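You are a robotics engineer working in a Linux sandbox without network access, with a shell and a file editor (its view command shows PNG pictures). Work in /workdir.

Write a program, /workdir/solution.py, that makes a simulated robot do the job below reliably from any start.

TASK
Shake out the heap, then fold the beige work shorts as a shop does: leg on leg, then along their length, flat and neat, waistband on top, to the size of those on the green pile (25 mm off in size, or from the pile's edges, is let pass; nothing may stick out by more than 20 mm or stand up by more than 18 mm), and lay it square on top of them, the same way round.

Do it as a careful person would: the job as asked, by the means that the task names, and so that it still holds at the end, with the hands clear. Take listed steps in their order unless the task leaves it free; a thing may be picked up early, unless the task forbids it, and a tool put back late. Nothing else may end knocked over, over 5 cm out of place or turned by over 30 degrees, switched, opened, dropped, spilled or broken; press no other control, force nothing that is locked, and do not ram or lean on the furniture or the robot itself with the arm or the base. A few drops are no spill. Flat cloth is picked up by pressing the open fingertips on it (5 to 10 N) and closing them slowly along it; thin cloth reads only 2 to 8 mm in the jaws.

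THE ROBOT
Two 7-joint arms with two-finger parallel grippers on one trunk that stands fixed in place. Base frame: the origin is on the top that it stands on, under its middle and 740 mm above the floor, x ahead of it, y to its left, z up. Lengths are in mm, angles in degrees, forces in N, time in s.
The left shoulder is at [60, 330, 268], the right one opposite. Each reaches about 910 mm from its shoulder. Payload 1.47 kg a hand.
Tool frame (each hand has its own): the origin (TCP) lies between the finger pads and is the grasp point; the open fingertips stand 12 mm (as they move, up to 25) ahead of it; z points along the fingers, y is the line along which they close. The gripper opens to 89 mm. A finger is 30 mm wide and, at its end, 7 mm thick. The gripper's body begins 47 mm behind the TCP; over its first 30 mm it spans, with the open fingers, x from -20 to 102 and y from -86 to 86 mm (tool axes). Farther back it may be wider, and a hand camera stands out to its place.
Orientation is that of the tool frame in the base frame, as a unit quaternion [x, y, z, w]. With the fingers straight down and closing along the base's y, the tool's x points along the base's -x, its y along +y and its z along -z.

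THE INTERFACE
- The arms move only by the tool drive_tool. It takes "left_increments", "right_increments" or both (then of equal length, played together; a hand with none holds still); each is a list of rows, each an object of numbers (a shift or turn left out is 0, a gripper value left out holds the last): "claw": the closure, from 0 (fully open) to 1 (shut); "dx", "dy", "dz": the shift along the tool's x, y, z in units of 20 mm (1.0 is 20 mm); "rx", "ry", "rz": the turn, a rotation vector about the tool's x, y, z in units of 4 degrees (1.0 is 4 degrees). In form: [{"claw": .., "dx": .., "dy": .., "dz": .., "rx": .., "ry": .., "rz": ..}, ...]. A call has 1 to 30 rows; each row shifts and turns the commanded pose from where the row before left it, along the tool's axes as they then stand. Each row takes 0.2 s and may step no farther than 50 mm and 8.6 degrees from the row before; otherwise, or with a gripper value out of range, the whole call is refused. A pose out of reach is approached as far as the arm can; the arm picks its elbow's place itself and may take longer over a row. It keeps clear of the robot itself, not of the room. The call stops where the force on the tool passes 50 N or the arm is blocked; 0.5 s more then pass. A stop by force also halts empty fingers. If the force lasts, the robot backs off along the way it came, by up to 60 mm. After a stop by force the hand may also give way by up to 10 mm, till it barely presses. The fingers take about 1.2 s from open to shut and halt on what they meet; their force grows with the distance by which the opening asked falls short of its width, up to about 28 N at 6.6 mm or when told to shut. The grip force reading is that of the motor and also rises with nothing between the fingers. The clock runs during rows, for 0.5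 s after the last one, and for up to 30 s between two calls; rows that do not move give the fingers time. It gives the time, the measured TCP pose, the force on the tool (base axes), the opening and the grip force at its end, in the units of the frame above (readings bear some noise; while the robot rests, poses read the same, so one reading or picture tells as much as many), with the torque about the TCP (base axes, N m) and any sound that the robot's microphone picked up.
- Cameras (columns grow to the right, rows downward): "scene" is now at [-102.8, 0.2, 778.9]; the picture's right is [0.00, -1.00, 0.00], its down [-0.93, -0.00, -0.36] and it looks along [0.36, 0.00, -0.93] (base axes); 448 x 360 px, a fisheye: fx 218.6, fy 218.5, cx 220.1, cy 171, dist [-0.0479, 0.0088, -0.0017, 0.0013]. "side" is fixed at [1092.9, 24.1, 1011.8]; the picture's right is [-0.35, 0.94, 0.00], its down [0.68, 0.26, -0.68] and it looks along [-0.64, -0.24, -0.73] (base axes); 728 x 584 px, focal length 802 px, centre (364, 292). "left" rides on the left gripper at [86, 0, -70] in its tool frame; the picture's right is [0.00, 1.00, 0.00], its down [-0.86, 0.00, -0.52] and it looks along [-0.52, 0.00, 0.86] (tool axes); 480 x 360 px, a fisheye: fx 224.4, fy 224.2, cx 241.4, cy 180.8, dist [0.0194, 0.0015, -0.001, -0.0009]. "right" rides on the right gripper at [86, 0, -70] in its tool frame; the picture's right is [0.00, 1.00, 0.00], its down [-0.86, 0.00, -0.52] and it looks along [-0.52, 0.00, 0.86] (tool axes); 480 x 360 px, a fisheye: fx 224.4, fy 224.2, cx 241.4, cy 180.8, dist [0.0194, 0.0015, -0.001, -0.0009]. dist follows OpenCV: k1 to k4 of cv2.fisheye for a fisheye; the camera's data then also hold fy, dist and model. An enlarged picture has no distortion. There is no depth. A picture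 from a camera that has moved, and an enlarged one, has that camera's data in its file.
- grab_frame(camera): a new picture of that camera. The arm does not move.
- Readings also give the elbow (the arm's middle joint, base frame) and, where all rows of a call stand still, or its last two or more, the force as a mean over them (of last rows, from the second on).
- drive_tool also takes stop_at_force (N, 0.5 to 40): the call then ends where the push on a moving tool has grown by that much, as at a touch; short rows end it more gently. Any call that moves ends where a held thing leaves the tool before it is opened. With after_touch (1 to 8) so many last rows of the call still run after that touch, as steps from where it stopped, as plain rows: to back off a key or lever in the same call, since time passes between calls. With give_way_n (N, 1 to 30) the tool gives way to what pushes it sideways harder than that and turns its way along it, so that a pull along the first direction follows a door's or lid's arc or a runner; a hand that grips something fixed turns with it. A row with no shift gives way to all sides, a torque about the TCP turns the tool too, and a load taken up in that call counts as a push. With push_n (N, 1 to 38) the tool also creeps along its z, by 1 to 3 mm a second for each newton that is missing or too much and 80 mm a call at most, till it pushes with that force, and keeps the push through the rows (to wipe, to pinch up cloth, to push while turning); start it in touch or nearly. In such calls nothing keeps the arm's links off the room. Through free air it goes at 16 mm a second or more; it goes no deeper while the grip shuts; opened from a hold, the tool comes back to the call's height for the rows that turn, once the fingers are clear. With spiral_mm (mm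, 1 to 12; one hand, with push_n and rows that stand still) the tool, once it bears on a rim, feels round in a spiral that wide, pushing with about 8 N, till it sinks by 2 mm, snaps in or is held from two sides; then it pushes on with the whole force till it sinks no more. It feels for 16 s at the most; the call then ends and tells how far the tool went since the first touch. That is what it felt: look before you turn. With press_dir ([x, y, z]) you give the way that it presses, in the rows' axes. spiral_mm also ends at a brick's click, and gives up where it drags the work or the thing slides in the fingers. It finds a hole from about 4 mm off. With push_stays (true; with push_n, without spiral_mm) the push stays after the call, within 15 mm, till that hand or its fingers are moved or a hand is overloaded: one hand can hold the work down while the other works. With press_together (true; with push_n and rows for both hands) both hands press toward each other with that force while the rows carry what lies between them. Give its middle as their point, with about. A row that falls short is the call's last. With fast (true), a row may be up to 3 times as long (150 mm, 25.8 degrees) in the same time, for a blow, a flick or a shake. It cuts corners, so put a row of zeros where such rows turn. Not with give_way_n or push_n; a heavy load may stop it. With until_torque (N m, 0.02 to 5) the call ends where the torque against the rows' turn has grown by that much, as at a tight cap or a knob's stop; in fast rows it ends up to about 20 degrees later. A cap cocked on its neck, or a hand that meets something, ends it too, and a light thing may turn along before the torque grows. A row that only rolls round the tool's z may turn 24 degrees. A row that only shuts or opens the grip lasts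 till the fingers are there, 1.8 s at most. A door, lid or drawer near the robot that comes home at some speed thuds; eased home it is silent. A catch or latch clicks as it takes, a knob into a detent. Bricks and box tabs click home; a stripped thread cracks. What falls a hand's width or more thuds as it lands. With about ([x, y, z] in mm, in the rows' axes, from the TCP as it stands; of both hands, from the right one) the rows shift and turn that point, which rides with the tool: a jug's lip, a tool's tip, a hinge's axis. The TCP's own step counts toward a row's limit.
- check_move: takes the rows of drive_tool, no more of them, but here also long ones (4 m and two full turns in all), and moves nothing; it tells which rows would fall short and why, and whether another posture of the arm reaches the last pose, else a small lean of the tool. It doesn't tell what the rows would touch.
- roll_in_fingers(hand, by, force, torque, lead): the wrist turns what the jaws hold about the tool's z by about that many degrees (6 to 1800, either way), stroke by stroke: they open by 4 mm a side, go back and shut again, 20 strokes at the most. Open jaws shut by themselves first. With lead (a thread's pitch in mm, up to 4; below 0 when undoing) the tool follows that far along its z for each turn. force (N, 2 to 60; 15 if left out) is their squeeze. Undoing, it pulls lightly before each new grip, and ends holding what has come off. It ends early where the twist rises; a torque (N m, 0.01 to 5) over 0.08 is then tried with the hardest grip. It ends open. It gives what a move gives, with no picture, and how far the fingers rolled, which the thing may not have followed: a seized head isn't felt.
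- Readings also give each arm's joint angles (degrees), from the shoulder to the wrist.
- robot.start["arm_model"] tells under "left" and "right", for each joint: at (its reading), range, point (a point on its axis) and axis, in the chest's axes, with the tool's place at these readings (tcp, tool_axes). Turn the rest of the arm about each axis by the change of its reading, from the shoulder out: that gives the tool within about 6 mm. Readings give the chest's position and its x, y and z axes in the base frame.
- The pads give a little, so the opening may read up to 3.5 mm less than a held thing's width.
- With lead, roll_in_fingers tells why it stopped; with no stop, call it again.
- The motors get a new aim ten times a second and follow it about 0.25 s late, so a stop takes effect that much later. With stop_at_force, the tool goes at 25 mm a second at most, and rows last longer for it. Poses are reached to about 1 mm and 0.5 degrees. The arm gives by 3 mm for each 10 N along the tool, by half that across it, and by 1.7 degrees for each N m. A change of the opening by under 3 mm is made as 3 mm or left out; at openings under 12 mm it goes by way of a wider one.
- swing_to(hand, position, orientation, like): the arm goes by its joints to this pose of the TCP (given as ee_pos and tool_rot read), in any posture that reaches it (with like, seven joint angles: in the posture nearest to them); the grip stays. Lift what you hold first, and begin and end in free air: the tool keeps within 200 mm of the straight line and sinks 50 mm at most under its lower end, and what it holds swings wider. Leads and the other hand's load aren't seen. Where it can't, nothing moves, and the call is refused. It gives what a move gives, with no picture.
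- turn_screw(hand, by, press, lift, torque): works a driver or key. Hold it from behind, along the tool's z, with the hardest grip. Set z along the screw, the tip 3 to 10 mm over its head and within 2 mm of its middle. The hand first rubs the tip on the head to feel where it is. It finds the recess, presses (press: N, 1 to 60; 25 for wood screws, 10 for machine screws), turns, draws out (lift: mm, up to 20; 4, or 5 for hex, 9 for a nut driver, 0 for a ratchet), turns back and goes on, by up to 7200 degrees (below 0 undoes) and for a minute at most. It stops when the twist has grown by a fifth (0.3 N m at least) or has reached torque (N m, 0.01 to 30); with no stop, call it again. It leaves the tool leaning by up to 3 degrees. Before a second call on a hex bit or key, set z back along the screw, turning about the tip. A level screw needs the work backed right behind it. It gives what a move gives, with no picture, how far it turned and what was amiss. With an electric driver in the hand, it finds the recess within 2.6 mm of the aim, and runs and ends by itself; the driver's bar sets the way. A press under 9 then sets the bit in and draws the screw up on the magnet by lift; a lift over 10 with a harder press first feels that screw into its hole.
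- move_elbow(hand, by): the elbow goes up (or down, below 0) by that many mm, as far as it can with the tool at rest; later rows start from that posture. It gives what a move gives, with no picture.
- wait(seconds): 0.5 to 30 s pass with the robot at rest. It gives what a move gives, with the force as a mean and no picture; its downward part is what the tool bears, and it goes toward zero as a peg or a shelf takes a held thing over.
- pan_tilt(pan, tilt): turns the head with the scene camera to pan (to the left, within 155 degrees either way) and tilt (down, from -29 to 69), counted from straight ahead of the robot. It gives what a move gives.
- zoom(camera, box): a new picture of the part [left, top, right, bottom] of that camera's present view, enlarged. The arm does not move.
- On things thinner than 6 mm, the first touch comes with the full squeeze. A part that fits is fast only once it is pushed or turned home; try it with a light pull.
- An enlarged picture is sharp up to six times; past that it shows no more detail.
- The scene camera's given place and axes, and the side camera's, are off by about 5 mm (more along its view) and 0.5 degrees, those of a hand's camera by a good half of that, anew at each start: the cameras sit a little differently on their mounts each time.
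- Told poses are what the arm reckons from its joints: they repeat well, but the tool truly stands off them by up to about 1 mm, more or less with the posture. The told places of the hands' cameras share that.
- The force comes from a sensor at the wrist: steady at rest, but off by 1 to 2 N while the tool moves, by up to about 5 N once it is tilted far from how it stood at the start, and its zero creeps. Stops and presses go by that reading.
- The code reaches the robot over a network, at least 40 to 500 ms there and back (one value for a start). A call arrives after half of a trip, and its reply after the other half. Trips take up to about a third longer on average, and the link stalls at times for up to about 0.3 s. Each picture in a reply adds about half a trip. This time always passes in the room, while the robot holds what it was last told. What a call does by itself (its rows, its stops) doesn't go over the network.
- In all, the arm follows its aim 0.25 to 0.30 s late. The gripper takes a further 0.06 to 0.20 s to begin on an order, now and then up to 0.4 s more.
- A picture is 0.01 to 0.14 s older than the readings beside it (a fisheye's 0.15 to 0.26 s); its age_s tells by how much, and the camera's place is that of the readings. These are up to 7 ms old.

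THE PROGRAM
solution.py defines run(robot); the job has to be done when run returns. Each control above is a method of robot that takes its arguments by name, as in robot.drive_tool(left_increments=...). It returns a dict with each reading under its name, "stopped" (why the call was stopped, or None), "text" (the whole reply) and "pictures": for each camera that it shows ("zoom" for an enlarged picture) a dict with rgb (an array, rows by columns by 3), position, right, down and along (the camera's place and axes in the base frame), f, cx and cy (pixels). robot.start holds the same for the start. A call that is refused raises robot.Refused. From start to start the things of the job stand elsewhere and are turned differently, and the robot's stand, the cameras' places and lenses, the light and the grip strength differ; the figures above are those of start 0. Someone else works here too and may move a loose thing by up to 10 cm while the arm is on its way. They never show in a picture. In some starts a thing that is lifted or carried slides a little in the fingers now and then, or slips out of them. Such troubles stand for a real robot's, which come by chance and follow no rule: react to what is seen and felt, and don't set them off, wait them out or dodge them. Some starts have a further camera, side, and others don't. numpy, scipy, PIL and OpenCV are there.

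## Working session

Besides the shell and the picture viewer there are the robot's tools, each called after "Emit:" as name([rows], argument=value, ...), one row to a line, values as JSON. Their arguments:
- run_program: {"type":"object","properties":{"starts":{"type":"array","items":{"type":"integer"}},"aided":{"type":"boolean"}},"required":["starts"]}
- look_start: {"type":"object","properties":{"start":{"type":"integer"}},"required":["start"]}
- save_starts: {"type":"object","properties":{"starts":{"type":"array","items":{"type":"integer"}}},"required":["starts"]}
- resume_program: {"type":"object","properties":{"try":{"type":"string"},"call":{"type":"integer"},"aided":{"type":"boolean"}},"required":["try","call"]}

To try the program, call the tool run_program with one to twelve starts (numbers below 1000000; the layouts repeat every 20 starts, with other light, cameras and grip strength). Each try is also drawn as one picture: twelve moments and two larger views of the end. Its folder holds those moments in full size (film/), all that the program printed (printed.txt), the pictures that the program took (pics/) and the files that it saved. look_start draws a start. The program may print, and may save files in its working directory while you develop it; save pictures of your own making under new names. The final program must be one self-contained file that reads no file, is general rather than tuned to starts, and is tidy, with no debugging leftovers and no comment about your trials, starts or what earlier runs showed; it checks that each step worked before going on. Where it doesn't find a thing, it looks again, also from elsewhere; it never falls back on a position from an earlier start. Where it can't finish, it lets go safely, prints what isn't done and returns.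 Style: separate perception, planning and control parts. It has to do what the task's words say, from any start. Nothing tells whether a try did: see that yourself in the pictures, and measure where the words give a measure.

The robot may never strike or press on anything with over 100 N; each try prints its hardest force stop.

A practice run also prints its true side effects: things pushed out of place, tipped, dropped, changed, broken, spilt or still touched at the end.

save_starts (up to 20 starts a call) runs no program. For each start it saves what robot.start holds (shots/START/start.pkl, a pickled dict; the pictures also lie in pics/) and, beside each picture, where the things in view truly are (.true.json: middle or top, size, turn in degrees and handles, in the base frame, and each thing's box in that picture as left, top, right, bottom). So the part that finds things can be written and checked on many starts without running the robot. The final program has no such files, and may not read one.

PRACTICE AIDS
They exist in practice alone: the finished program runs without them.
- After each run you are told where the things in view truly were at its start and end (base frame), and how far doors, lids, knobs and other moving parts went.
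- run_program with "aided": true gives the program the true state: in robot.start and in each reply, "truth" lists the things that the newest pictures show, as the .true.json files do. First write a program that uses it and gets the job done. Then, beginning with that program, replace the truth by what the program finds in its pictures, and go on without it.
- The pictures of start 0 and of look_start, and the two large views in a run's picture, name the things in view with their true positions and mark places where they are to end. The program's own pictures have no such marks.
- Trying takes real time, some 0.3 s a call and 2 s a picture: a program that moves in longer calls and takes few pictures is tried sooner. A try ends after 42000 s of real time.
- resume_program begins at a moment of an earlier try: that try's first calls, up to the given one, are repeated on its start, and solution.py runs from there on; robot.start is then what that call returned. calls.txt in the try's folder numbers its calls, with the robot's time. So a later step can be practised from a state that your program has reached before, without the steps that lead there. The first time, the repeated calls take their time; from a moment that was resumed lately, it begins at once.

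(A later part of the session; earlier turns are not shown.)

```bash
cd /workdir; cat dev/b_see.py; cat dev/z_debug.py dev/x_exp.py dev/mk.sh dev/v.py dev/e.py
```

```text
# ---------------------------------------------------------------- perception

WAIST, HIPS, PILE_TOP = 378., 515., 32.
ORIGIN = np.array([40., -500.])
GRID = np.stack(np.meshgrid(np.arange(760.), np.arange(1260.), indexing='ij'), -1) + ORIGIN
TINTS = {'table': (-.25, .22), 'beige': (.17, -.39), 'green': (-.18, -.3), 'grey': (0, -.02), 'yellow': (.2, -1.5),
         'wood': (.55, -.45)}


def camera_axes(picture):
    return np.array([picture['right'], picture['down'], picture['along']])


def project(picture, xy, z):
    points = np.concatenate([xy, np.full_like(xy[..., :1], z)], -1)
    q = (points - picture['position']) @ camera_axes(picture).T
    if picture.get('model') == 'fisheye':
        radius = np.hypot(q[..., 0], q[..., 1]) + 1e-9
        angle = np.arctan2(radius, q[..., 2])
        scale = angle * np.polyval([*picture['dist'][::-1], 1], angle ** 2) / radius
    else:
        scale = 1 / np.maximum(q[..., 2], 1e-3)
    return np.stack([picture['cx'] + picture['f'] * scale * q[..., 0],
                     picture['cy'] + picture.get('fy', picture['f']) * scale * q[..., 1]], -1)


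def plan_view(pictures, z):
    """The pictures laid on the level z, 1 mm a pixel; later ones cover earlier ones."""
    view = np.zeros((*GRID.shape[:2], 3), np.float32)
    best = np.full(GRID.shape[:2], -1.)
    for i, picture in enumerate(pictures):
        uv = project(picture, GRID, z).astype(np.float32)
        rows, columns = picture['rgb'].shape[:2]
        inside = np.minimum(np.minimum(uv[..., 0], columns - 1 - uv[..., 0]), np.minimum(uv[..., 1], rows - 1 - uv[..., 1]))
        rank = np.where(inside > 1, inside + 1000 * (i > 0), -1)
        warped = cv2.remap(picture['rgb'], uv[..., 0], uv[..., 1], cv2.INTER_CUBIC)
        view[rank > best] = warped[rank > best]
        best = np.maximum(best, rank)
    return view


def at(image, xy):
    """The image's values at these places of the table."""
    index = np.moveaxis(np.asarray(xy) - ORIGIN, -1, 0)
    return ndi.map_coordinates(np.asarray(image, np.float32), index, order=1, mode='nearest')


def sort_colours(view):
    """A mask for each tint, after taking out the colour cast by the blue table. Warm glare counts as beige."""
    smooth = cv2.GaussianBlur(view, (0, 0), 1.2)
    tint = np.log((smooth[..., [0, 2]] + 4) / (smooth[..., 1:2] + 4))
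    lit = view.max(-1) > 22
    table = lit & (tint[..., 1] - tint[..., 0] > .25)
    if table.sum() > 5000:
        tint -= np.clip(np.median(tint[table], 0) - TINTS['table'], -.15, .15) * .7
    red, green, blue = np.moveaxis(smooth, -1, 0)
    tint[(red > 220) & (red > green - 4) & (green > blue + 16) & (blue > 140)] = TINTS['beige']
    weight = np.array([1.5, 1], np.float32)
    nearest = np.argmin([np.linalg.norm((tint - np.float32(t)) * weight, axis=-1) for t in TINTS.values()], 0)
    return {name: lit & (nearest == i) for i, name in enumerate(TINTS)}


def disc(radius):
    return cv2.getStructuringElement(cv2.MORPH_ELLIPSE, (2 * radius + 1,) * 2)


def solid(mask, radius):
    """The mask without its specks and threads."""
    return cv2.morphologyEx(mask.astype(np.uint8), cv2.MORPH_OPEN, disc(radius))


def around(mask, radius):
    return cv2.dilate(solid(mask, 4), disc(radius)) > 0


def largest(mask, within=True):
    mask = cv2.morphologyEx(solid(mask, 3), cv2.MORPH_CLOSE, disc(2))
    labels, count = ndi.label(mask)
    if count == 0:
        return mask > 0
    sizes = ndi.sum(mask & within, labels, np.arange(1, count + 1))
    return ndi.binary_fill_holes(labels == 1 + np.argmax(sizes))


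def far_edge(table):
    """How far ahead the table's top ends."""
    band = (GRID[0, :, 1] > -440) & (GRID[0, :, 1] < 400)
    share = table[:, band].mean(1)
    return GRID[np.flatnonzero(ndi.minimum_filter1d(share, 5) > .1).max(initial=0), 0, 0] + 3


def outline(mask):
    """The mask's rim in steps of 1 mm, counter-clockwise."""
    rim = max(cv2.findContours(mask.astype(np.uint8), cv2.RETR_EXTERNAL, cv2.CHAIN_APPROX_NONE)[0], key=len)
    rim = ndi.gaussian_filter1d(rim[:, 0, ::-1] + ORIGIN, 2, axis=0, mode='wrap')
    if np.sum(rim[:, 0] * np.roll(rim[:, 1], -1) - rim[:, 1] * np.roll(rim[:, 0], -1)) < 0:
        rim = rim[::-1]
    rim = np.vstack([rim, rim[:1]])
    along = np.r_[0, np.cumsum(np.linalg.norm(np.diff(rim, axis=0), axis=1))]
    return np.stack([np.interp(np.arange(along[-1]), along, rim[:, k]) for k in (0, 1)], -1)


class Spot:
    """A place on the outline, and the way from it into the cloth."""

    def __init__(self, tip, inward):
        self.tip, self.inward, self.band = tip, inward, left_of(inward)

    def band_runs_to(self, place):
        self.band = left_of(self.inward) * (1 if left_of(self.inward) @ (place - self.tip) > 0 else -1)


class Corner(Spot):
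    def __init__(self, rim, index):
        near, far = ([rim[(index + sense * np.arange(*span)) % len(rim)] for sense in (1, -1)] for span in ((5, 17), (6, 32)))
        self.edges = [unit(arm[-4:].mean(0) - arm[:4].mean(0)) for arm in near]
        self.angle = np.degrees(np.arccos(np.clip(self.edges[0] @ self.edges[1], -1, 1)))
        inward = unit(unit(far[0].mean(0) - rim[index]) + unit(far[1].mean(0) - rim[index]))
        super().__init__(rim[index] - 2 * inward, inward)
        self.stitches = 0.

    def examine(self, picture):
        """Finds out from an enlargement whether the waistband ends here, and on which side it runs."""
        light = np.log(picture['rgb'].mean(-1, dtype=np.float32) + 8)
        strengths = [self.stitching(picture, light, edge, sense) for edge, sense in zip(self.edges, (1, -1))]
        self.stitches = max(strengths)
        self.band = left_of(self.inward) * (-1 if strengths[0] > strengths[1] else 1)

    def hand(self):
        """The hand on whose side this end of the waistband comes to lie without being turned over."""
        return 'right' if self.band @ left_of(self.inward) > 0 else 'left'

    def merit(self):
        """How much this looks like an end of the waistband."""
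        return min(self.stitches, 30) - max(0, self.angle - 95)

    def stitching(self, picture, light, edge, sense):
        """Over how many mm the waistband's double line of stitches runs beside this edge."""
        along, across = np.meshgrid(np.arange(-6., 44), np.arange(24., 52, .5), indexing='ij')
        best = 0
        for skew in range(-24, 25, 4):
            way = heading(bearing(edge) + skew)
            uv = project(picture, self.tip + along[..., None] * way + across[..., None] * sense * left_of(way), 5)
            strip = ndi.gaussian_filter(ndi.map_coordinates(light, [uv[..., 1], uv[..., 0]], order=1), (3, 1))
            for half in (4, 5, 6):
                outer, first, middle, second, inner = (strip[:, 12 + k * half:44 + k * half] for k in range(-2, 3))
                depth = np.minimum(np.minimum(outer, middle) - first, np.minimum(inner, middle) - second)
                depth = ndi.maximum_filter1d(depth, 3, axis=1)
                best = max(best, np.clip((depth - .004) / .02, 0, 1).sum(0).max())
        return best


def corners(rim):
    ahead, behind = unit(np.roll(rim, -18, 0) - rim), unit(rim - np.roll(rim, 18, 0))
    bend = np.degrees(np.arctan2(np.sum(left_of(behind) * ahead, 1), np.sum(ahead * behind, 1)))
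    peaks = (bend > 35) & (bend == ndi.maximum_filter1d(bend, 41, mode='wrap'))
    return [Corner(rim, i) for i in np.flatnonzero(peaks)]


def box_round(picture, middle, radius):
    """The box in the picture that holds this much of the table round a place."""
    uv = project(picture, middle + radius * np.array([[1., 1], [1, -1], [-1, 1], [-1, -1]]), 5)
    rows, columns = picture['rgb'].shape[:2]
    low = np.clip(uv.min(0), 0, [columns - 30, rows - 30])
    return np.r_[low, np.clip(uv.max(0), low + 30, [columns, rows])].round().astype(int).tolist()


def tiles(picture, points, size=430):
    """Boxes in the picture whose enlargements cover these places of the table."""
    low, high = points.min(0) - 25, points.max(0) + 25
    cuts = [np.linspace(a, b, 1 + int(np.ceil((b - a) / size))) for a, b in zip(low, high)]
    rows, columns = picture['rgb'].shape[:2]
    for xs in zip(cuts[0], cuts[0][1:]):
        for ys in zip(cuts[1], cuts[1][1:]):
            uv = project(picture, np.array([[x, y] for x in xs for y in ys]), 5)
            box = np.clip([uv.min(0) - 3, uv.max(0) + 3], 0, [columns, rows])
            if (box[1] - box[0]).min() > 20:
                yield box.ravel().round().astype(int).tolist()


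class Scene:
    """The shorts, as one look from above shows them at that level."""

    def __init__(self, pictures, level=10):
        self.view = plan_view(pictures, level)
        self.colours = sort_colours(self.view)
        self.edge = far_edge(self.colours['table'])
        beige = self.colours['beige'] | (self.view.min(-1) > 215) & around(self.colours['beige'], 18)
        beige &= ~around(self.colours['yellow'], 12)
        self.cloth = largest(beige, GRID[..., 0] < self.edge - 10)
        self.points = GRID[self.cloth]
        if len(self.points) < 10000:
            raise Setback('the shorts are not in sight')
        self.rim = outline(self.cloth)
        self.corners = corners(self.rim)

    def thick_spot(self, near):
        """The spot on the outline, near this place, that has plenty of cloth behind it."""
        depth = ndi.distance_transform_edt(self.cloth)
        inner = GRID[depth >= min(45, depth.max())]
        middle = inner[np.argmin(np.linalg.norm(inner - near, axis=1))]
        tip = self.rim[np.argmin(np.linalg.norm(self.rim - middle, axis=1))]
        return Spot(tip, unit(middle - tip))


class Frame:
    """Axes on the table: along the shorts from the waist to the hems, and across them to the left."""

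    def __init__(self, origin, angle):
        self.origin, self.angle = origin, angle
        self.axes = np.array([heading(angle), heading(angle + 90)])

    def local(self, xy):
        return (xy - self.origin) @ self.axes.T

    def place(self, along, across):
        return self.origin + np.array([along, across]) @ self.axes

    def sides(self, rim, stations):
        """How far to the left the outline's right and left edges are, at these distances from the waist."""
        local = self.local(rim)
        cuts = [local[np.abs(local[:, 0] - along) < 2, 1] for along in stations]
        return np.array([(cut.min(), cut.max()) if len(cut) else (0, 0) for cut in cuts]).T

    def extent(self, rim):
        """The outline's near, right, far and left bounds."""
        return np.percentile(self.local(rim), [1, 99], axis=0).ravel()

    def edge_spot(self, rim, along, side):
        """The place on the outline's left (1) or right (-1) edge, so far from the waist."""
        before, here, after = self.sides(rim, (along - 15, along, along + 15))[int(side > 0)]
        edge = unit(self.place(along + 15, after) - self.place(along - 15, before))
        return Spot(self.place(along, here), -side * left_of(edge))


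def square_to_right_edge(rim):
    """The frame of folded shorts: at their near end, on their straight right edge."""
    counts = []
    for angle in np.arange(-30, 30.1, .5):
        across = rim @ heading(angle + 90)
        counts.append((np.clip(1 - (across - np.percentile(across, 3)) / 6, 0, 1).sum(), angle))
    angle = max(counts)[1]
    local = Frame(np.zeros(2), angle).local(rim)
    right = np.percentile(local[:, 1], 8)
    near = np.percentile(local[(local[:, 1] > right + 25) & (local[:, 1] < right + 150), 0], 20)
    return Frame(Frame(np.zeros(2), angle).place(near, right), angle)


class Pile:
    def __init__(self, pictures):
        self.view = plan_view(pictures, PILE_TOP)
        green = largest(sort_colours(self.view)['green'])
        if green.sum() < 30000:
            raise Setback('the green pile is not in sight')
        self.points, self.rim = GRID[green], outline(green)
        self.frame = square_to_right_edge(self.rim)
        self.extent = self.frame.extent(self.rim)

    def beyond(self, xy):
        """How far these places are outside the pile's bounds."""
        local = self.frame.local(xy)
        return np.maximum(self.extent[:2] - local, local - self.extent[2:]).max(-1)


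class Packet(Scene):
    """The folded shorts on the pile."""

    def __init__(self, pile, pictures):
        super().__init__(pictures, PILE_TOP + 15)
        self.extent = pile.frame.extent(self.rim)
        errors = self.extent - pile.extent
        strayed = pile.beyond(GRID[largest(self.colours['green'])]).max(initial=0)
        self.misfit = max(*np.abs(errors), *np.abs(errors[2:] - errors[:2]), strayed)
        self.errors = np.r_[errors, strayed]  # debug


def mirror_frame(scene, left, right):
    """The frame on the middle of the waist about which the outline is most alike, and how far its halves differ."""
    rim = scene.rim[scene.rim[:, 0] < scene.edge - 15][::3]
    distance = ndi.distance_transform_edt(scene.cloth) + ndi.distance_transform_edt(~scene.cloth)
    options = []
    for turn in np.arange(-6, 6.1, .5):
        angle = bearing(left - right) - 90 + turn
        for shift in range(-12, 13, 2):
            frame = Frame((left + right) / 2 + shift * heading(angle + 90), angle)
            mirrored = frame.origin + (frame.local(rim) * [1, -1]) @ frame.axes
            misses = at(distance, mirrored) * (mirrored[:, 0] < scene.edge - 15)
            options.append((misses.mean(), np.percentile(misses, 95), frame))
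    _, miss, frame = min(options, key=lambda option: option[0])
    return frame, miss


class Lay:
    """The shorts as they lie after being drawn onto the table by the waistband, whose ends were let go at these places."""

    def __init__(self, scene, ends):
        self.scene = scene
        self.corners = {hand: min(scene.corners, key=lambda corner: np.linalg.norm(corner.tip - ends[hand])) for hand in HANDS}
        for hand, corner in self.corners.items():
            corner.band_runs_to(ends[other(hand)])
        left, right = (self.corners[hand].tip for hand in HANDS)
        self.waist = np.linalg.norm(left - right)
        self.frame, self.lopsided = mirror_frame(scene, left, right)
        self.hips = np.ptp(self.frame.sides(scene.rim, [250]))
        log('lay', left, right, self.waist, self.frame.origin, self.frame.angle, self.lopsided, self.hips)

    def shows_both_ends(self):
        return WAIST - 30 - 20 * (self.hips > HIPS - 25) < self.waist < WAIST + 25

    def is_flat(self):
        return abs(self.waist - WAIST) < 25 and self.lopsided < 14 and self.hips > HIPS - 20

    def halving_error(self, halved):
        """How far the outline of the halved shorts is from that of this lay's left half."""
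        length = min(440, self.frame.local(np.array([self.scene.edge - 25, self.frame.origin[1] + 140]))[0])
        stations = np.arange(40, length, 20)
        right, left = self.frame.sides(halved.rim, stations)
        wanted = self.frame.sides(self.scene.rim, stations)[1]
        near = self.frame.extent(halved.rim)[0]
        log('half right', right.round(), 'left', (left - wanted).round(), 'near', near)
        return max(np.abs(left - wanted).max(), -right.min(), np.abs(right[stations < 240]).max(), -near)


import time, pickle, os
T0=time.time(); LOG=open('log.txt','w'); np.set_printoptions(precision=1,suppress=True,linewidth=250)
START=int(os.getcwd().split('start')[-1]) if 'start' in os.getcwd() else 0
BUDGET=[650]
def log(*a): print(*a,file=LOG,flush=True)
class Out(BaseException): pass
_call=Arms.call
def call(self,name,**k):
    try: st=_call(self,name,**k)
    except Refusal as e: log('REFUSED',name,k.get('hand'),np.round(k.get('position',0)),np.round(k.get('like',0)),e); raise
    log('t=%.1f r=%.0f %s'%(self.state['clock'],time.time()-T0,name[:5]),*['%s%s F%s w%.1f g%.0f m%.0f'%(h[0].upper(),np.round(self.pose(h)).astype(int).tolist(),self.read(h,'contact_force'),self.read(h,'width'),self.read(h,'grasp_force'),self.chains[h].room(self.read(h,'joint angles'))) for h in HANDS],(st or '')[:100],'|',*[self.read(h,'joint angles').round().astype(int).tolist() for h in HANDS],'gap %.0f'%gap(*[self.chains[h].body(self.read(h,'joint angles')) for h in HANDS]))
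    return st
Arms.call=call
def truth(rep,name='beige'):
    t=[t for t in rep.get('truth',[]) or [] if name in t['name']]
    return max(t,key=lambda k:k['centre'][2]) if t else None
LAST={}
def _enlarge(self,hand,box):
    rep=self.robot.zoom(camera=hand,box=box)
    for n in ('beige','green'):
        if truth(rep,n): LAST[n]=truth(rep,n)
    return rep['pictures']['zoom']
Job.enlarge=_enlarge
def brief(t):
    if t: log('   own',np.array(t['own_corners']).astype(int).tolist(),'neck',t['neck'],'open',t['lies_open'],'top',t['top_z'],'corners',np.array(t['corners']).astype(int).tolist())
    return t
NS=[0]
def keep(view,info=None):
    NS[0]+=1; cv2.imwrite('view%02d.png'%NS[0],np.clip(view,0,255).astype(np.uint8)[::-1,::-1,::-1]); pickle.dump(info,open('view%02d.pkl'%NS[0],'wb'))
def note(job,sc,tag):
    t=LAST.pop('beige',None); p=job.pile
    keep(sc.view,dict(t=t,V=tag,edge=job.edge,green=LAST.get('green'),pile=p and p.rim,frame=p and (p.frame.origin,p.frame.angle),corners=[dict(c.__dict__) for c in sc.corners]))
    def lab(c):
        if not t: return ''
        d=np.linalg.norm(np.array(t['own_corners'])[:,:2]-c.tip,axis=1); return 'hhAB'[d.argmin()] if d.min()<26 else '-'
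    log('VIEW',NS[0],tag,'t=%.0f'%job.arms.state['clock'],*(['%s%s w%.0f a%.0f'%(lab(c),c.tip.round().astype(int),c.stitches,c.angle) for c in sc.corners] if tag=='survey' else [])); brief(t)
    if tag=='survey' and job.arms.state['clock']>BUDGET[0]: raise Out()
def peek(job,box=None):
    brief(truth(job.robot.zoom(camera='scene',box=box) if box else job.robot.grab_frame(camera='left')))
_run=run
def run(robot):
    if 'arm_model' not in robot.start: robot.start['arm_model']=pickle.load(open('/workdir/shots/3/start.pkl','rb'))['arm_model']
    vary()
    try: _run(robot)
    except Out: log('OUT OF BUDGET')
def vary():
    global FETCH,LEAN_COST
    FETCH={22:'drag',39:'drag',41:'trail',55:'trail'}.get(START,'direct'); LEAN_COST=1 if FETCH=='direct' else 3; BUDGET[0]=450
    log('VARY',FETCH)
#!/bin/bash
cd /workdir/dev; cat a_head.py b_see.py c_arms.py d_job.py z_debug.py ${1:-x_exp.py} > ../solution.py; python3 -m pyflakes ../solution.py 2>/dev/null | head; python3 -c "import ast;ast.parse(open('../solution.py').read())"
import sys,pickle,glob; sys.path.insert(0,'/workdir/dev')
src=''.join(open('/workdir/dev/'+f).read() for f in ('a_head.py','b_see.py','c_arms.py','d_job.py')); exec(src)
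def load(f):
    view=cv2.imread(f)[::-1,::-1,::-1].astype(np.float32); return view,pickle.load(open(f[:-4]+'.pkl','rb'))
def px(xy): return (int(round(1259-(xy[1]+500))),int(round(759-(xy[0]-40))))
def sheet(ims,cols,out='/workdir/tmp/m.png'):
    H=max(i.shape[0] for i in ims);W=max(i.shape[1] for i in ims); M=np.zeros(((len(ims)+cols-1)//cols*H,cols*W,3),np.uint8)
    for k,i in enumerate(ims): M[k//cols*H:k//cols*H+i.shape[0],k%cols*W:k%cols*W+i.shape[1]]=i
    cv2.imwrite(out,M)
def scene_of(view):
    global plan_view
    plan_view=lambda *a: view
    return Scene([])
def show(f,box=(120,720,-480,330),scale=.55,extra=None):
    view,info=load(f); im=np.ascontiguousarray(view[::-1,::-1,::-1]).astype(np.uint8); lab=f.split('/')[-2][4:].replace('start','s')+' '+f[-6:-4]
    try:
        sc=scene_of(view)
        for p in sc.rim[::3]: im[px(p)[::-1]]=(0,0,255)
        if extra: lab+=extra(sc,im,info)
        else:
            for c in sc.corners: cv2.line(im,px(c.tip),px(c.tip-20*c.inward),(255,255,255),2)
        cv2.line(im,px((sc.edge,700)),px((sc.edge,-480)),(255,255,0),1)
    except Setback as e: lab+=str(e)
    if info and info.get('t'):
        for j,p in enumerate(info['t']['own_corners']): cv2.circle(im,px(p),7,(0,255,0) if j>1 else (255,0,255),2)
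        lab+=' %s o%.2f'%(info.get('V',''),info['t']['lies_open'])
    a,b=px((box[1],box[3])),px((box[0],box[2])); im=cv2.resize(im[a[1]:b[1],a[0]:b[0]],None,fx=scale,fy=scale,interpolation=cv2.INTER_AREA)
    cv2.putText(im,lab,(4,14),0,.45,(0,255,255),1); return im
if __name__=='__main__':
    cols=int(sys.argv[1]); sheet([show(f,scale=float(sys.argv[2])) for f in sys.argv[3:]],cols)
# e.py tag cols scale run... : views with that tag (last one), cropped round the pile or the lay
import sys; A=sys.argv[1:]; exec(open('/workdir/dev/v.py').read().split("if __name__")[0])
tag,cols,scale=A[0],int(A[1]),float(A[2]); ims=[]
for R in A[3:]:
    fs=[f for f in sorted(glob.glob(R+'/view*.png')) if pickle.load(open(f[:-3]+'pkl','rb'))['V']==tag.rstrip('1')]
    if not fs: continue
    f=fs[0 if tag[-1]=='1' else -1]; v,i=load(f); im=np.ascontiguousarray(v[::-1,::-1,::-1]).astype(np.uint8)
    for p in scene_of(v).rim[::2]: im[px(p)[::-1]]=(255,0,255)
    if tag.startswith('packet'):
        for p in i['pile'][::5]: cv2.circle(im,px(p),1,(0,0,255),-1)
        x,y=px((i['pile'].min(0)+i['pile'].max(0))/2); im=im[y-180:y+190,x-190:x+190]
    else:
        x,y=px((440,100)); im=im[y-280:y+290,x-210:x+210]
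    im=cv2.resize(im,None,fx=scale,fy=scale,interpolation=cv2.INTER_AREA)
    cv2.putText(im,R.split('start')[-1]+(' top %d'%i['t']['top_z'] if i['t'] else ''),(4,14),0,.5,(0,255,255),1); ims.append(im)
sheet(ims,cols)
```

```bash
cd /workdir; for r in runs/033_*; do echo $r $(grep '^t=' $r/log.txt | tail -1 | cut -c1-30) $(grep -c '^t=' $r/log.txt) $(ls $r/pics | grep -c png) $(stat -c %y $r/log.txt | cut -c1-19); done; nproc; free -g
```

```text
runs/033_start21 t=481.3 r=6203 drive L[291, 20 183 121 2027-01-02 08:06:55
runs/033_start22 t=355.5 r=4511 swing L[330, 47 127 61 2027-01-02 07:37:59
runs/033_start23 t=503.9 r=6151 swing L[330, 47 180 81 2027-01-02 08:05:46
runs/033_start29 t=482.8 r=5879 drive L[290, 21 185 102 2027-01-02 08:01:34
runs/033_start32 t=298.8 r=4044 swing L[330, 47 113 55 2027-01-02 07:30:35
runs/033_start33 t=285.8 r=3873 swing L[329, 47 113 64 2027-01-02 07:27:20
runs/033_start35 t=472.5 r=5627 drive L[294, 20 183 122 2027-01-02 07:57:18
runs/033_start37 t=453.7 r=6048 drive L[330, 47 172 103 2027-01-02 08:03:41
runs/033_start38 t=458.4 r=5773 drive L[295, 20 168 99 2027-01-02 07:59:30
runs/033_start39 t=386.5 r=5126 swing L[330, 47 143 67 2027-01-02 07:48:42
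runs/033_start41 t=409.8 r=5026 swing L[331, 47 140 68 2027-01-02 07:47:00
runs/033_start55 t=457.3 r=5375 drive L[330, 47 179 137 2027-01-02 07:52:30
2
               total        used        free      shared  buff/cache   available
Mem:               3           0           3           0           0           3
Swap:              0           0           0
```

```bash
cd /workdir; for s in 21 29; do echo == $s; grep -v '^t=' runs/033_start$s/log.txt | grep -v '   own' | cut -c1-260; done
```

```text
== 21
VARY direct
VIEW 1 survey t=7 B[ 237 -286] w9 a91 -[ 323 -397] w6 a122 -[ 443 -351] w20 a122 -[ 483 -222] w7 a119 -[ 449 -177] w1 a98 h[ 384 -140] w4 a122 A[ 259 -140] w0 a125 -[ 217 -206] w9 a117
pile [230.3 306.7] -7.0 [ -0.5  -0.6 274.2 302.5]
first right [ 248.3 -284.2] 97.63584738703639 7.635847387036361 18.000000000087713 35.0
confirm right [ 237.4 -285.6] [3.3 0.4] 25
MISS [('right', Bite(opening=32.0, inset=11.0, sweep=0.0, tilt=0.0, thickness=1.0), array(0.))]
confirm right [ 240.7 -285.2] [ 6.3 -1.7] 25
MISS [('right', Bite(opening=32.0, inset=10.0, sweep=10.0, tilt=5.0, thickness=1.0), array(0.))]
confirm right [ 247.  -286.9] [10.6 -1. ] 25
MISS [('right', Bite(opening=36.0, inset=24.0, sweep=0.0, tilt=0.0, thickness=1.0), array(0.))]
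SETBACK the cloth does not come up between the fingers
VIEW 2 survey t=93 B[ 269 -291] w11 a99 -[ 354 -390] w1 a126 -[ 471 -343] w14 a121 -[ 512 -216] w7 a116 -[ 478 -172] w1 a100 A[ 263 -142] w1 a128 -[ 232 -209] w15 a116
first right [ 280.2 -288.3] 102.41306449776368 12.413064497763704 24.000000000049077 35.0
confirm right [ 269.5 -290.7] [2.2 1.2] 25
MISS [('right', Bite(opening=32.0, inset=11.0, sweep=0.0, tilt=0.0, thickness=1.0), array(0.4))]
confirm right [ 271.7 -289.5] [6.6 1.4] 25
MISS [('right', Bite(opening=32.0, inset=10.0, sweep=10.0, tilt=5.0, thickness=1.0), array(0.8))]
confirm right [ 278.3 -288. ] [12.   0.9] 25
MISS [('right', Bite(opening=36.0, inset=24.0, sweep=0.0, tilt=0.0, thickness=1.0), array(0.))]
SETBACK the cloth does not come up between the fingers
VIEW 3 survey t=181 -[ 250 -210] w12 a114 B[ 301 -291] w1 a116 -[ 382 -381] w1 a131 -[ 499 -331] w13 a120 -[ 537 -204] w6 a120 -[ 503 -160] w1 a98 A[ 273 -142] w0 a116
first left [ 501.4 -171.1] -190.8443876648604 -100.84438766486039 35.0 35.0
confirm left [ 503.5 -160.3] [0.9 8. ] 25
trail left -90
VIEW 4 survey t=223 -[ 276 -189] w1 a88 A[ 333 -201] w7 a96 B[ 433 -223] w0 a41 -[253  56] w12 a92 -[245 -38] w1 a125
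far ends [-18.4 -22.2 -76.3 -55.1 -34.2]
trail left 100
VIEW 5 survey t=248 -[268 -98] w2 a98 -[ 345 -158] w1 a115 h[ 496 -192] w2 a92 -[524 -62] w5 a118 h[447  25] w5 a100 -[249 -17] w0 a133
far ends [-27.4 -41.6 -42.1  -9.9 -19.  -83.6]
second right [514.7 -67.4] 117.65838624476692 left
confirm right [524.4 -62.3] [1.4 6.6] 25
span 469.1173515871123
SETBACK the hands do not hold the ends of the waistband
trail left 100
VIEW 6 survey t=302 -[ 258 -120] w4 a115 -[ 331 -181] w10 a121 -[ 397 -168] w0 a120 h[ 474 -184] w1 a118 h[ 506 -162] w1 a78 -[500 -44] w0 a125 h[430  32] w0 a117 -[224 -45] w3 a136
far ends [-33.7 -47.  -60.8 -48.9 -33.6 -19.4 -39.9 -64.6]
VIEW 7 survey t=311 -[ 258 -120] w4 a119 -[ 331 -181] w10 a121 -[ 398 -169] w0 a120 h[ 474 -184] w1 a119 h[ 506 -162] w0 a79 -[501 -45] w0 a126 h[430  30] w1 a122 -[310 204] w4 a123 -[282 218] w1 a103 -[225 -45] w2 a136
first right [ 495.2 -159. ] -106.04432526090875 163.95567473909128 35.0 35.0
confirm right [ 505.7 -162. ] [-0.3  1. ] 25
trail right -90
VIEW 8 survey t=362 -[495  28] w31 a81 -[490  86] w0 a81 B[453 243] w14 a100 h[403 265] w3 a94 -[373 269] w0 a90 -[ 287 -211] w1 a120
far ends [   0.1  -71.4 -124.3 -150.  -126.6  -72.6]
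second left [484.5  29.6] -97.07129482772575 right
confirm left [495.4  28.2] [-5.4  6.4] 25
span 514.6564804821066
SETBACK the hands do not hold the ends of the waistband
trail right 100
make_room right -154.98791000755364 39.072540215471804
SETBACK stopped in row 18 (right hand): the arm was blocked (forearm on something outside); the commanded pose is now the measured one
trail right 100
make_room right -157.9952276502895 14.405988791530376
REFUSED swing_to right [ 411. -146.  400.] [-60. -42.  55. 101.  34. 103.  -7.] swing_to was refused: it found no way there; nothing moved
SETBACK the right arm has no room for its move
VIEW 9 survey t=429 -[ 413 -204] w1 a126 -[ 527 -169] w1 a88 h[566 191] w0 a138 h[555 223] w1 a71 -[346 154] w0 a113
first left [547.4 214.7] 137.7343617643255 -132.2656382356745 35.0 25.00000000001368
confirm left [554.8 222.8] [-0.1  9.6] 25
trail left -90
VIEW 10 survey t=481 -[258 -29] w0 a110 -[ 268 -156] w18 a103 h[ 430 -261] w11 a94 A[ 563 -281] w44 a84
OUT OF BUDGET
== 29
VARY direct
VIEW 1 survey t=7 B[ 270 -243] w4 a94 -[ 369 -339] w1 a122 -[ 482 -281] w15 a117 -[ 508 -154] w2 a115 -[ 471 -113] w1 a95 h[429 -98] w4 a126 A[276 -96] w1 a129 -[ 240 -165] w11 a117
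pile [219.6 327.8] -4.0 [ -0.8  -1.4 274.  301.5]
first right [ 280.3 -240.3] 104.9685093514239 14.968509351423869 27.000000000033634 35.0
confirm right [ 269.7 -243.2] [-0.8 -2. ] 25
MISS [('right', Bite(opening=32.0, inset=11.0, sweep=0.0, tilt=0.0, thickness=1.0), array(0.))]
confirm right [ 268.8 -245.2] [ 3.7 -3.1] 25
MISS [('right', Bite(opening=32.0, inset=10.0, sweep=10.0, tilt=5.0, thickness=1.0), array(0.))]
confirm right [ 272.6 -248.2] [ 8.3 -0.8] 25
MISS [('right', Bite(opening=36.0, inset=24.0, sweep=0.0, tilt=0.0, thickness=1.0), array(0.))]
SETBACK the cloth does not come up between the fingers
VIEW 2 survey t=101 B[ 296 -250] w3 a125 -[ 379 -335] w1 a128 -[ 495 -278] w9 a120 -[ 523 -149] w4 a111 -[ 485 -109] w2 a99 A[273 -99] w0 a126 -[ 244 -167] w16 a111
first right [ 255.1 -165. ] 100.52789834222932 10.527898342229339 31.000000000015657 20.983929736280814
confirm right [ 244.2 -167. ] [-1. -3.] 25
trail right -90
VIEW 3 survey t=137 -[552 149] w2 a95 -[477 120] w0 a109 -[390 140] w4 a94 -[334  79] w2 a106 -[295 -22] w16 a111
far ends [-107.2  -90.1  -59.5  -32.7    1.3]
second left [304.  -28.2] -124.19947481927119 left
confirm left [294.9 -22. ] [-0.9  0.9] 25
span 337.67694433296094
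VIEW 4 survey t=182 -[ 215 -200] w7 a118 -[210 167] w2 a129
lay [210.2 167.3] [ 215.2 -199.7] 367.0891440177335 [212.6 -12.2] 1.2886877347501269 6.7611 342.71121440051996
pair_room [70.  10.9 48. ] {'left': array([ 47.6, -49.1,   0. , 163.8,   0. ,  65.3, -97.3]), 'right': array([  14.3,  -59.8,   24.3,  165.4,   21.8,   73.3, -133.7])}
confirm right [ 215.2 -199.7] [ 1.1 -2. ] 25
confirm left [210.2 167.3] [ 0.4 -1.4] 25
span 358.6108699759314
VIEW 5 survey t=232 -[ 192 -168] w26 a139 -[ 213 -194] w1 a122 -[205 173] w3 a138
lay [204.7 173. ] [ 213.3 -194.4] 367.4324030944097 [208.9  -4.7] 0.8539886137587445 6.8001323 342.6556804331397
pair_room [70.   6.4 48. ] {'left': array([ 47.7, -51.5,   0. , 164.9,   0. ,  66.7, -96.8]), 'right': array([  15.9,  -59.4,   24.6,  165.2,   22. ,   73. , -140.2])}
confirm right [ 213.3 -194.4] [-16.3   4.2] 25
confirm left [204.7 173. ] [ 2.7 -3.1] 20
make_room right 1.365554118277828 71.51517540076651
span 335.59510307092705
VIEW 6 survey t=286 -[ 218 -206] w2 a122
first right [ 222.1 -195.5] 156.02408365368888 66.0240836536888 22.000000000061714 35.0
confirm right [ 217.6 -205.5] [-16.8   9.6] 25
trail right 100
VIEW 7 survey t=332 -[533 -23] w6 a108 h[359 196] w1 a90
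far ends [  -0.2 -118.6]
second left [523.1 -28.4] -60.03932548635626 right
confirm left [532.7 -22.9] [ 1.1 -0.2] 25
make_room right -1.202280760760857 50.19853419764064
span 371.98492999277875
VIEW 8 survey t=378 -[ 203 -217] w13 a130 -[206 172] w0 a115
lay [206.2 171.8] [ 202.9 -216.9] 388.6888081398828 [203.4 -10.6] 5.515624648565506 44.562035 365.21210288570273
pair_room [70.  15.5 48. ] {'left': array([  48.4,  -51.2,    0. ,  164.7,    0. ,   66.5, -112.2]), 'right': array([   7.8,  -66.3,   26.6,  166.7,   24.3,   79.1, -113.8])}
confirm right [ 202.9 -216.9] [-4.5  0.8] 25
confirm left [206.2 171.8] [ 0.5 -3.4] 20
span 386.7565573828913
VIEW 9 survey t=443 -[ 197 -201] w12 a138 -[ 218 -225] w0 a123 -[196 180] w1 a101
lay [196.5 180.4] [ 217.9 -224.5] 405.52022781193057 [205.3 -10.2] 9.030109643055155 46.406677 347.57619052832456
first left [205.  173.5] -129.07747129535528 -39.07747129535528 22.00000000006093 35.0
confirm left [196.5 180.4] [ 7.5 -3.9] 25
trail left 100
VIEW 10 survey t=483 -[ 264 -102] w0 a111 h[ 323 -204] w1 a86 h[493 -99] w2 a102
OUT OF BUDGET
```

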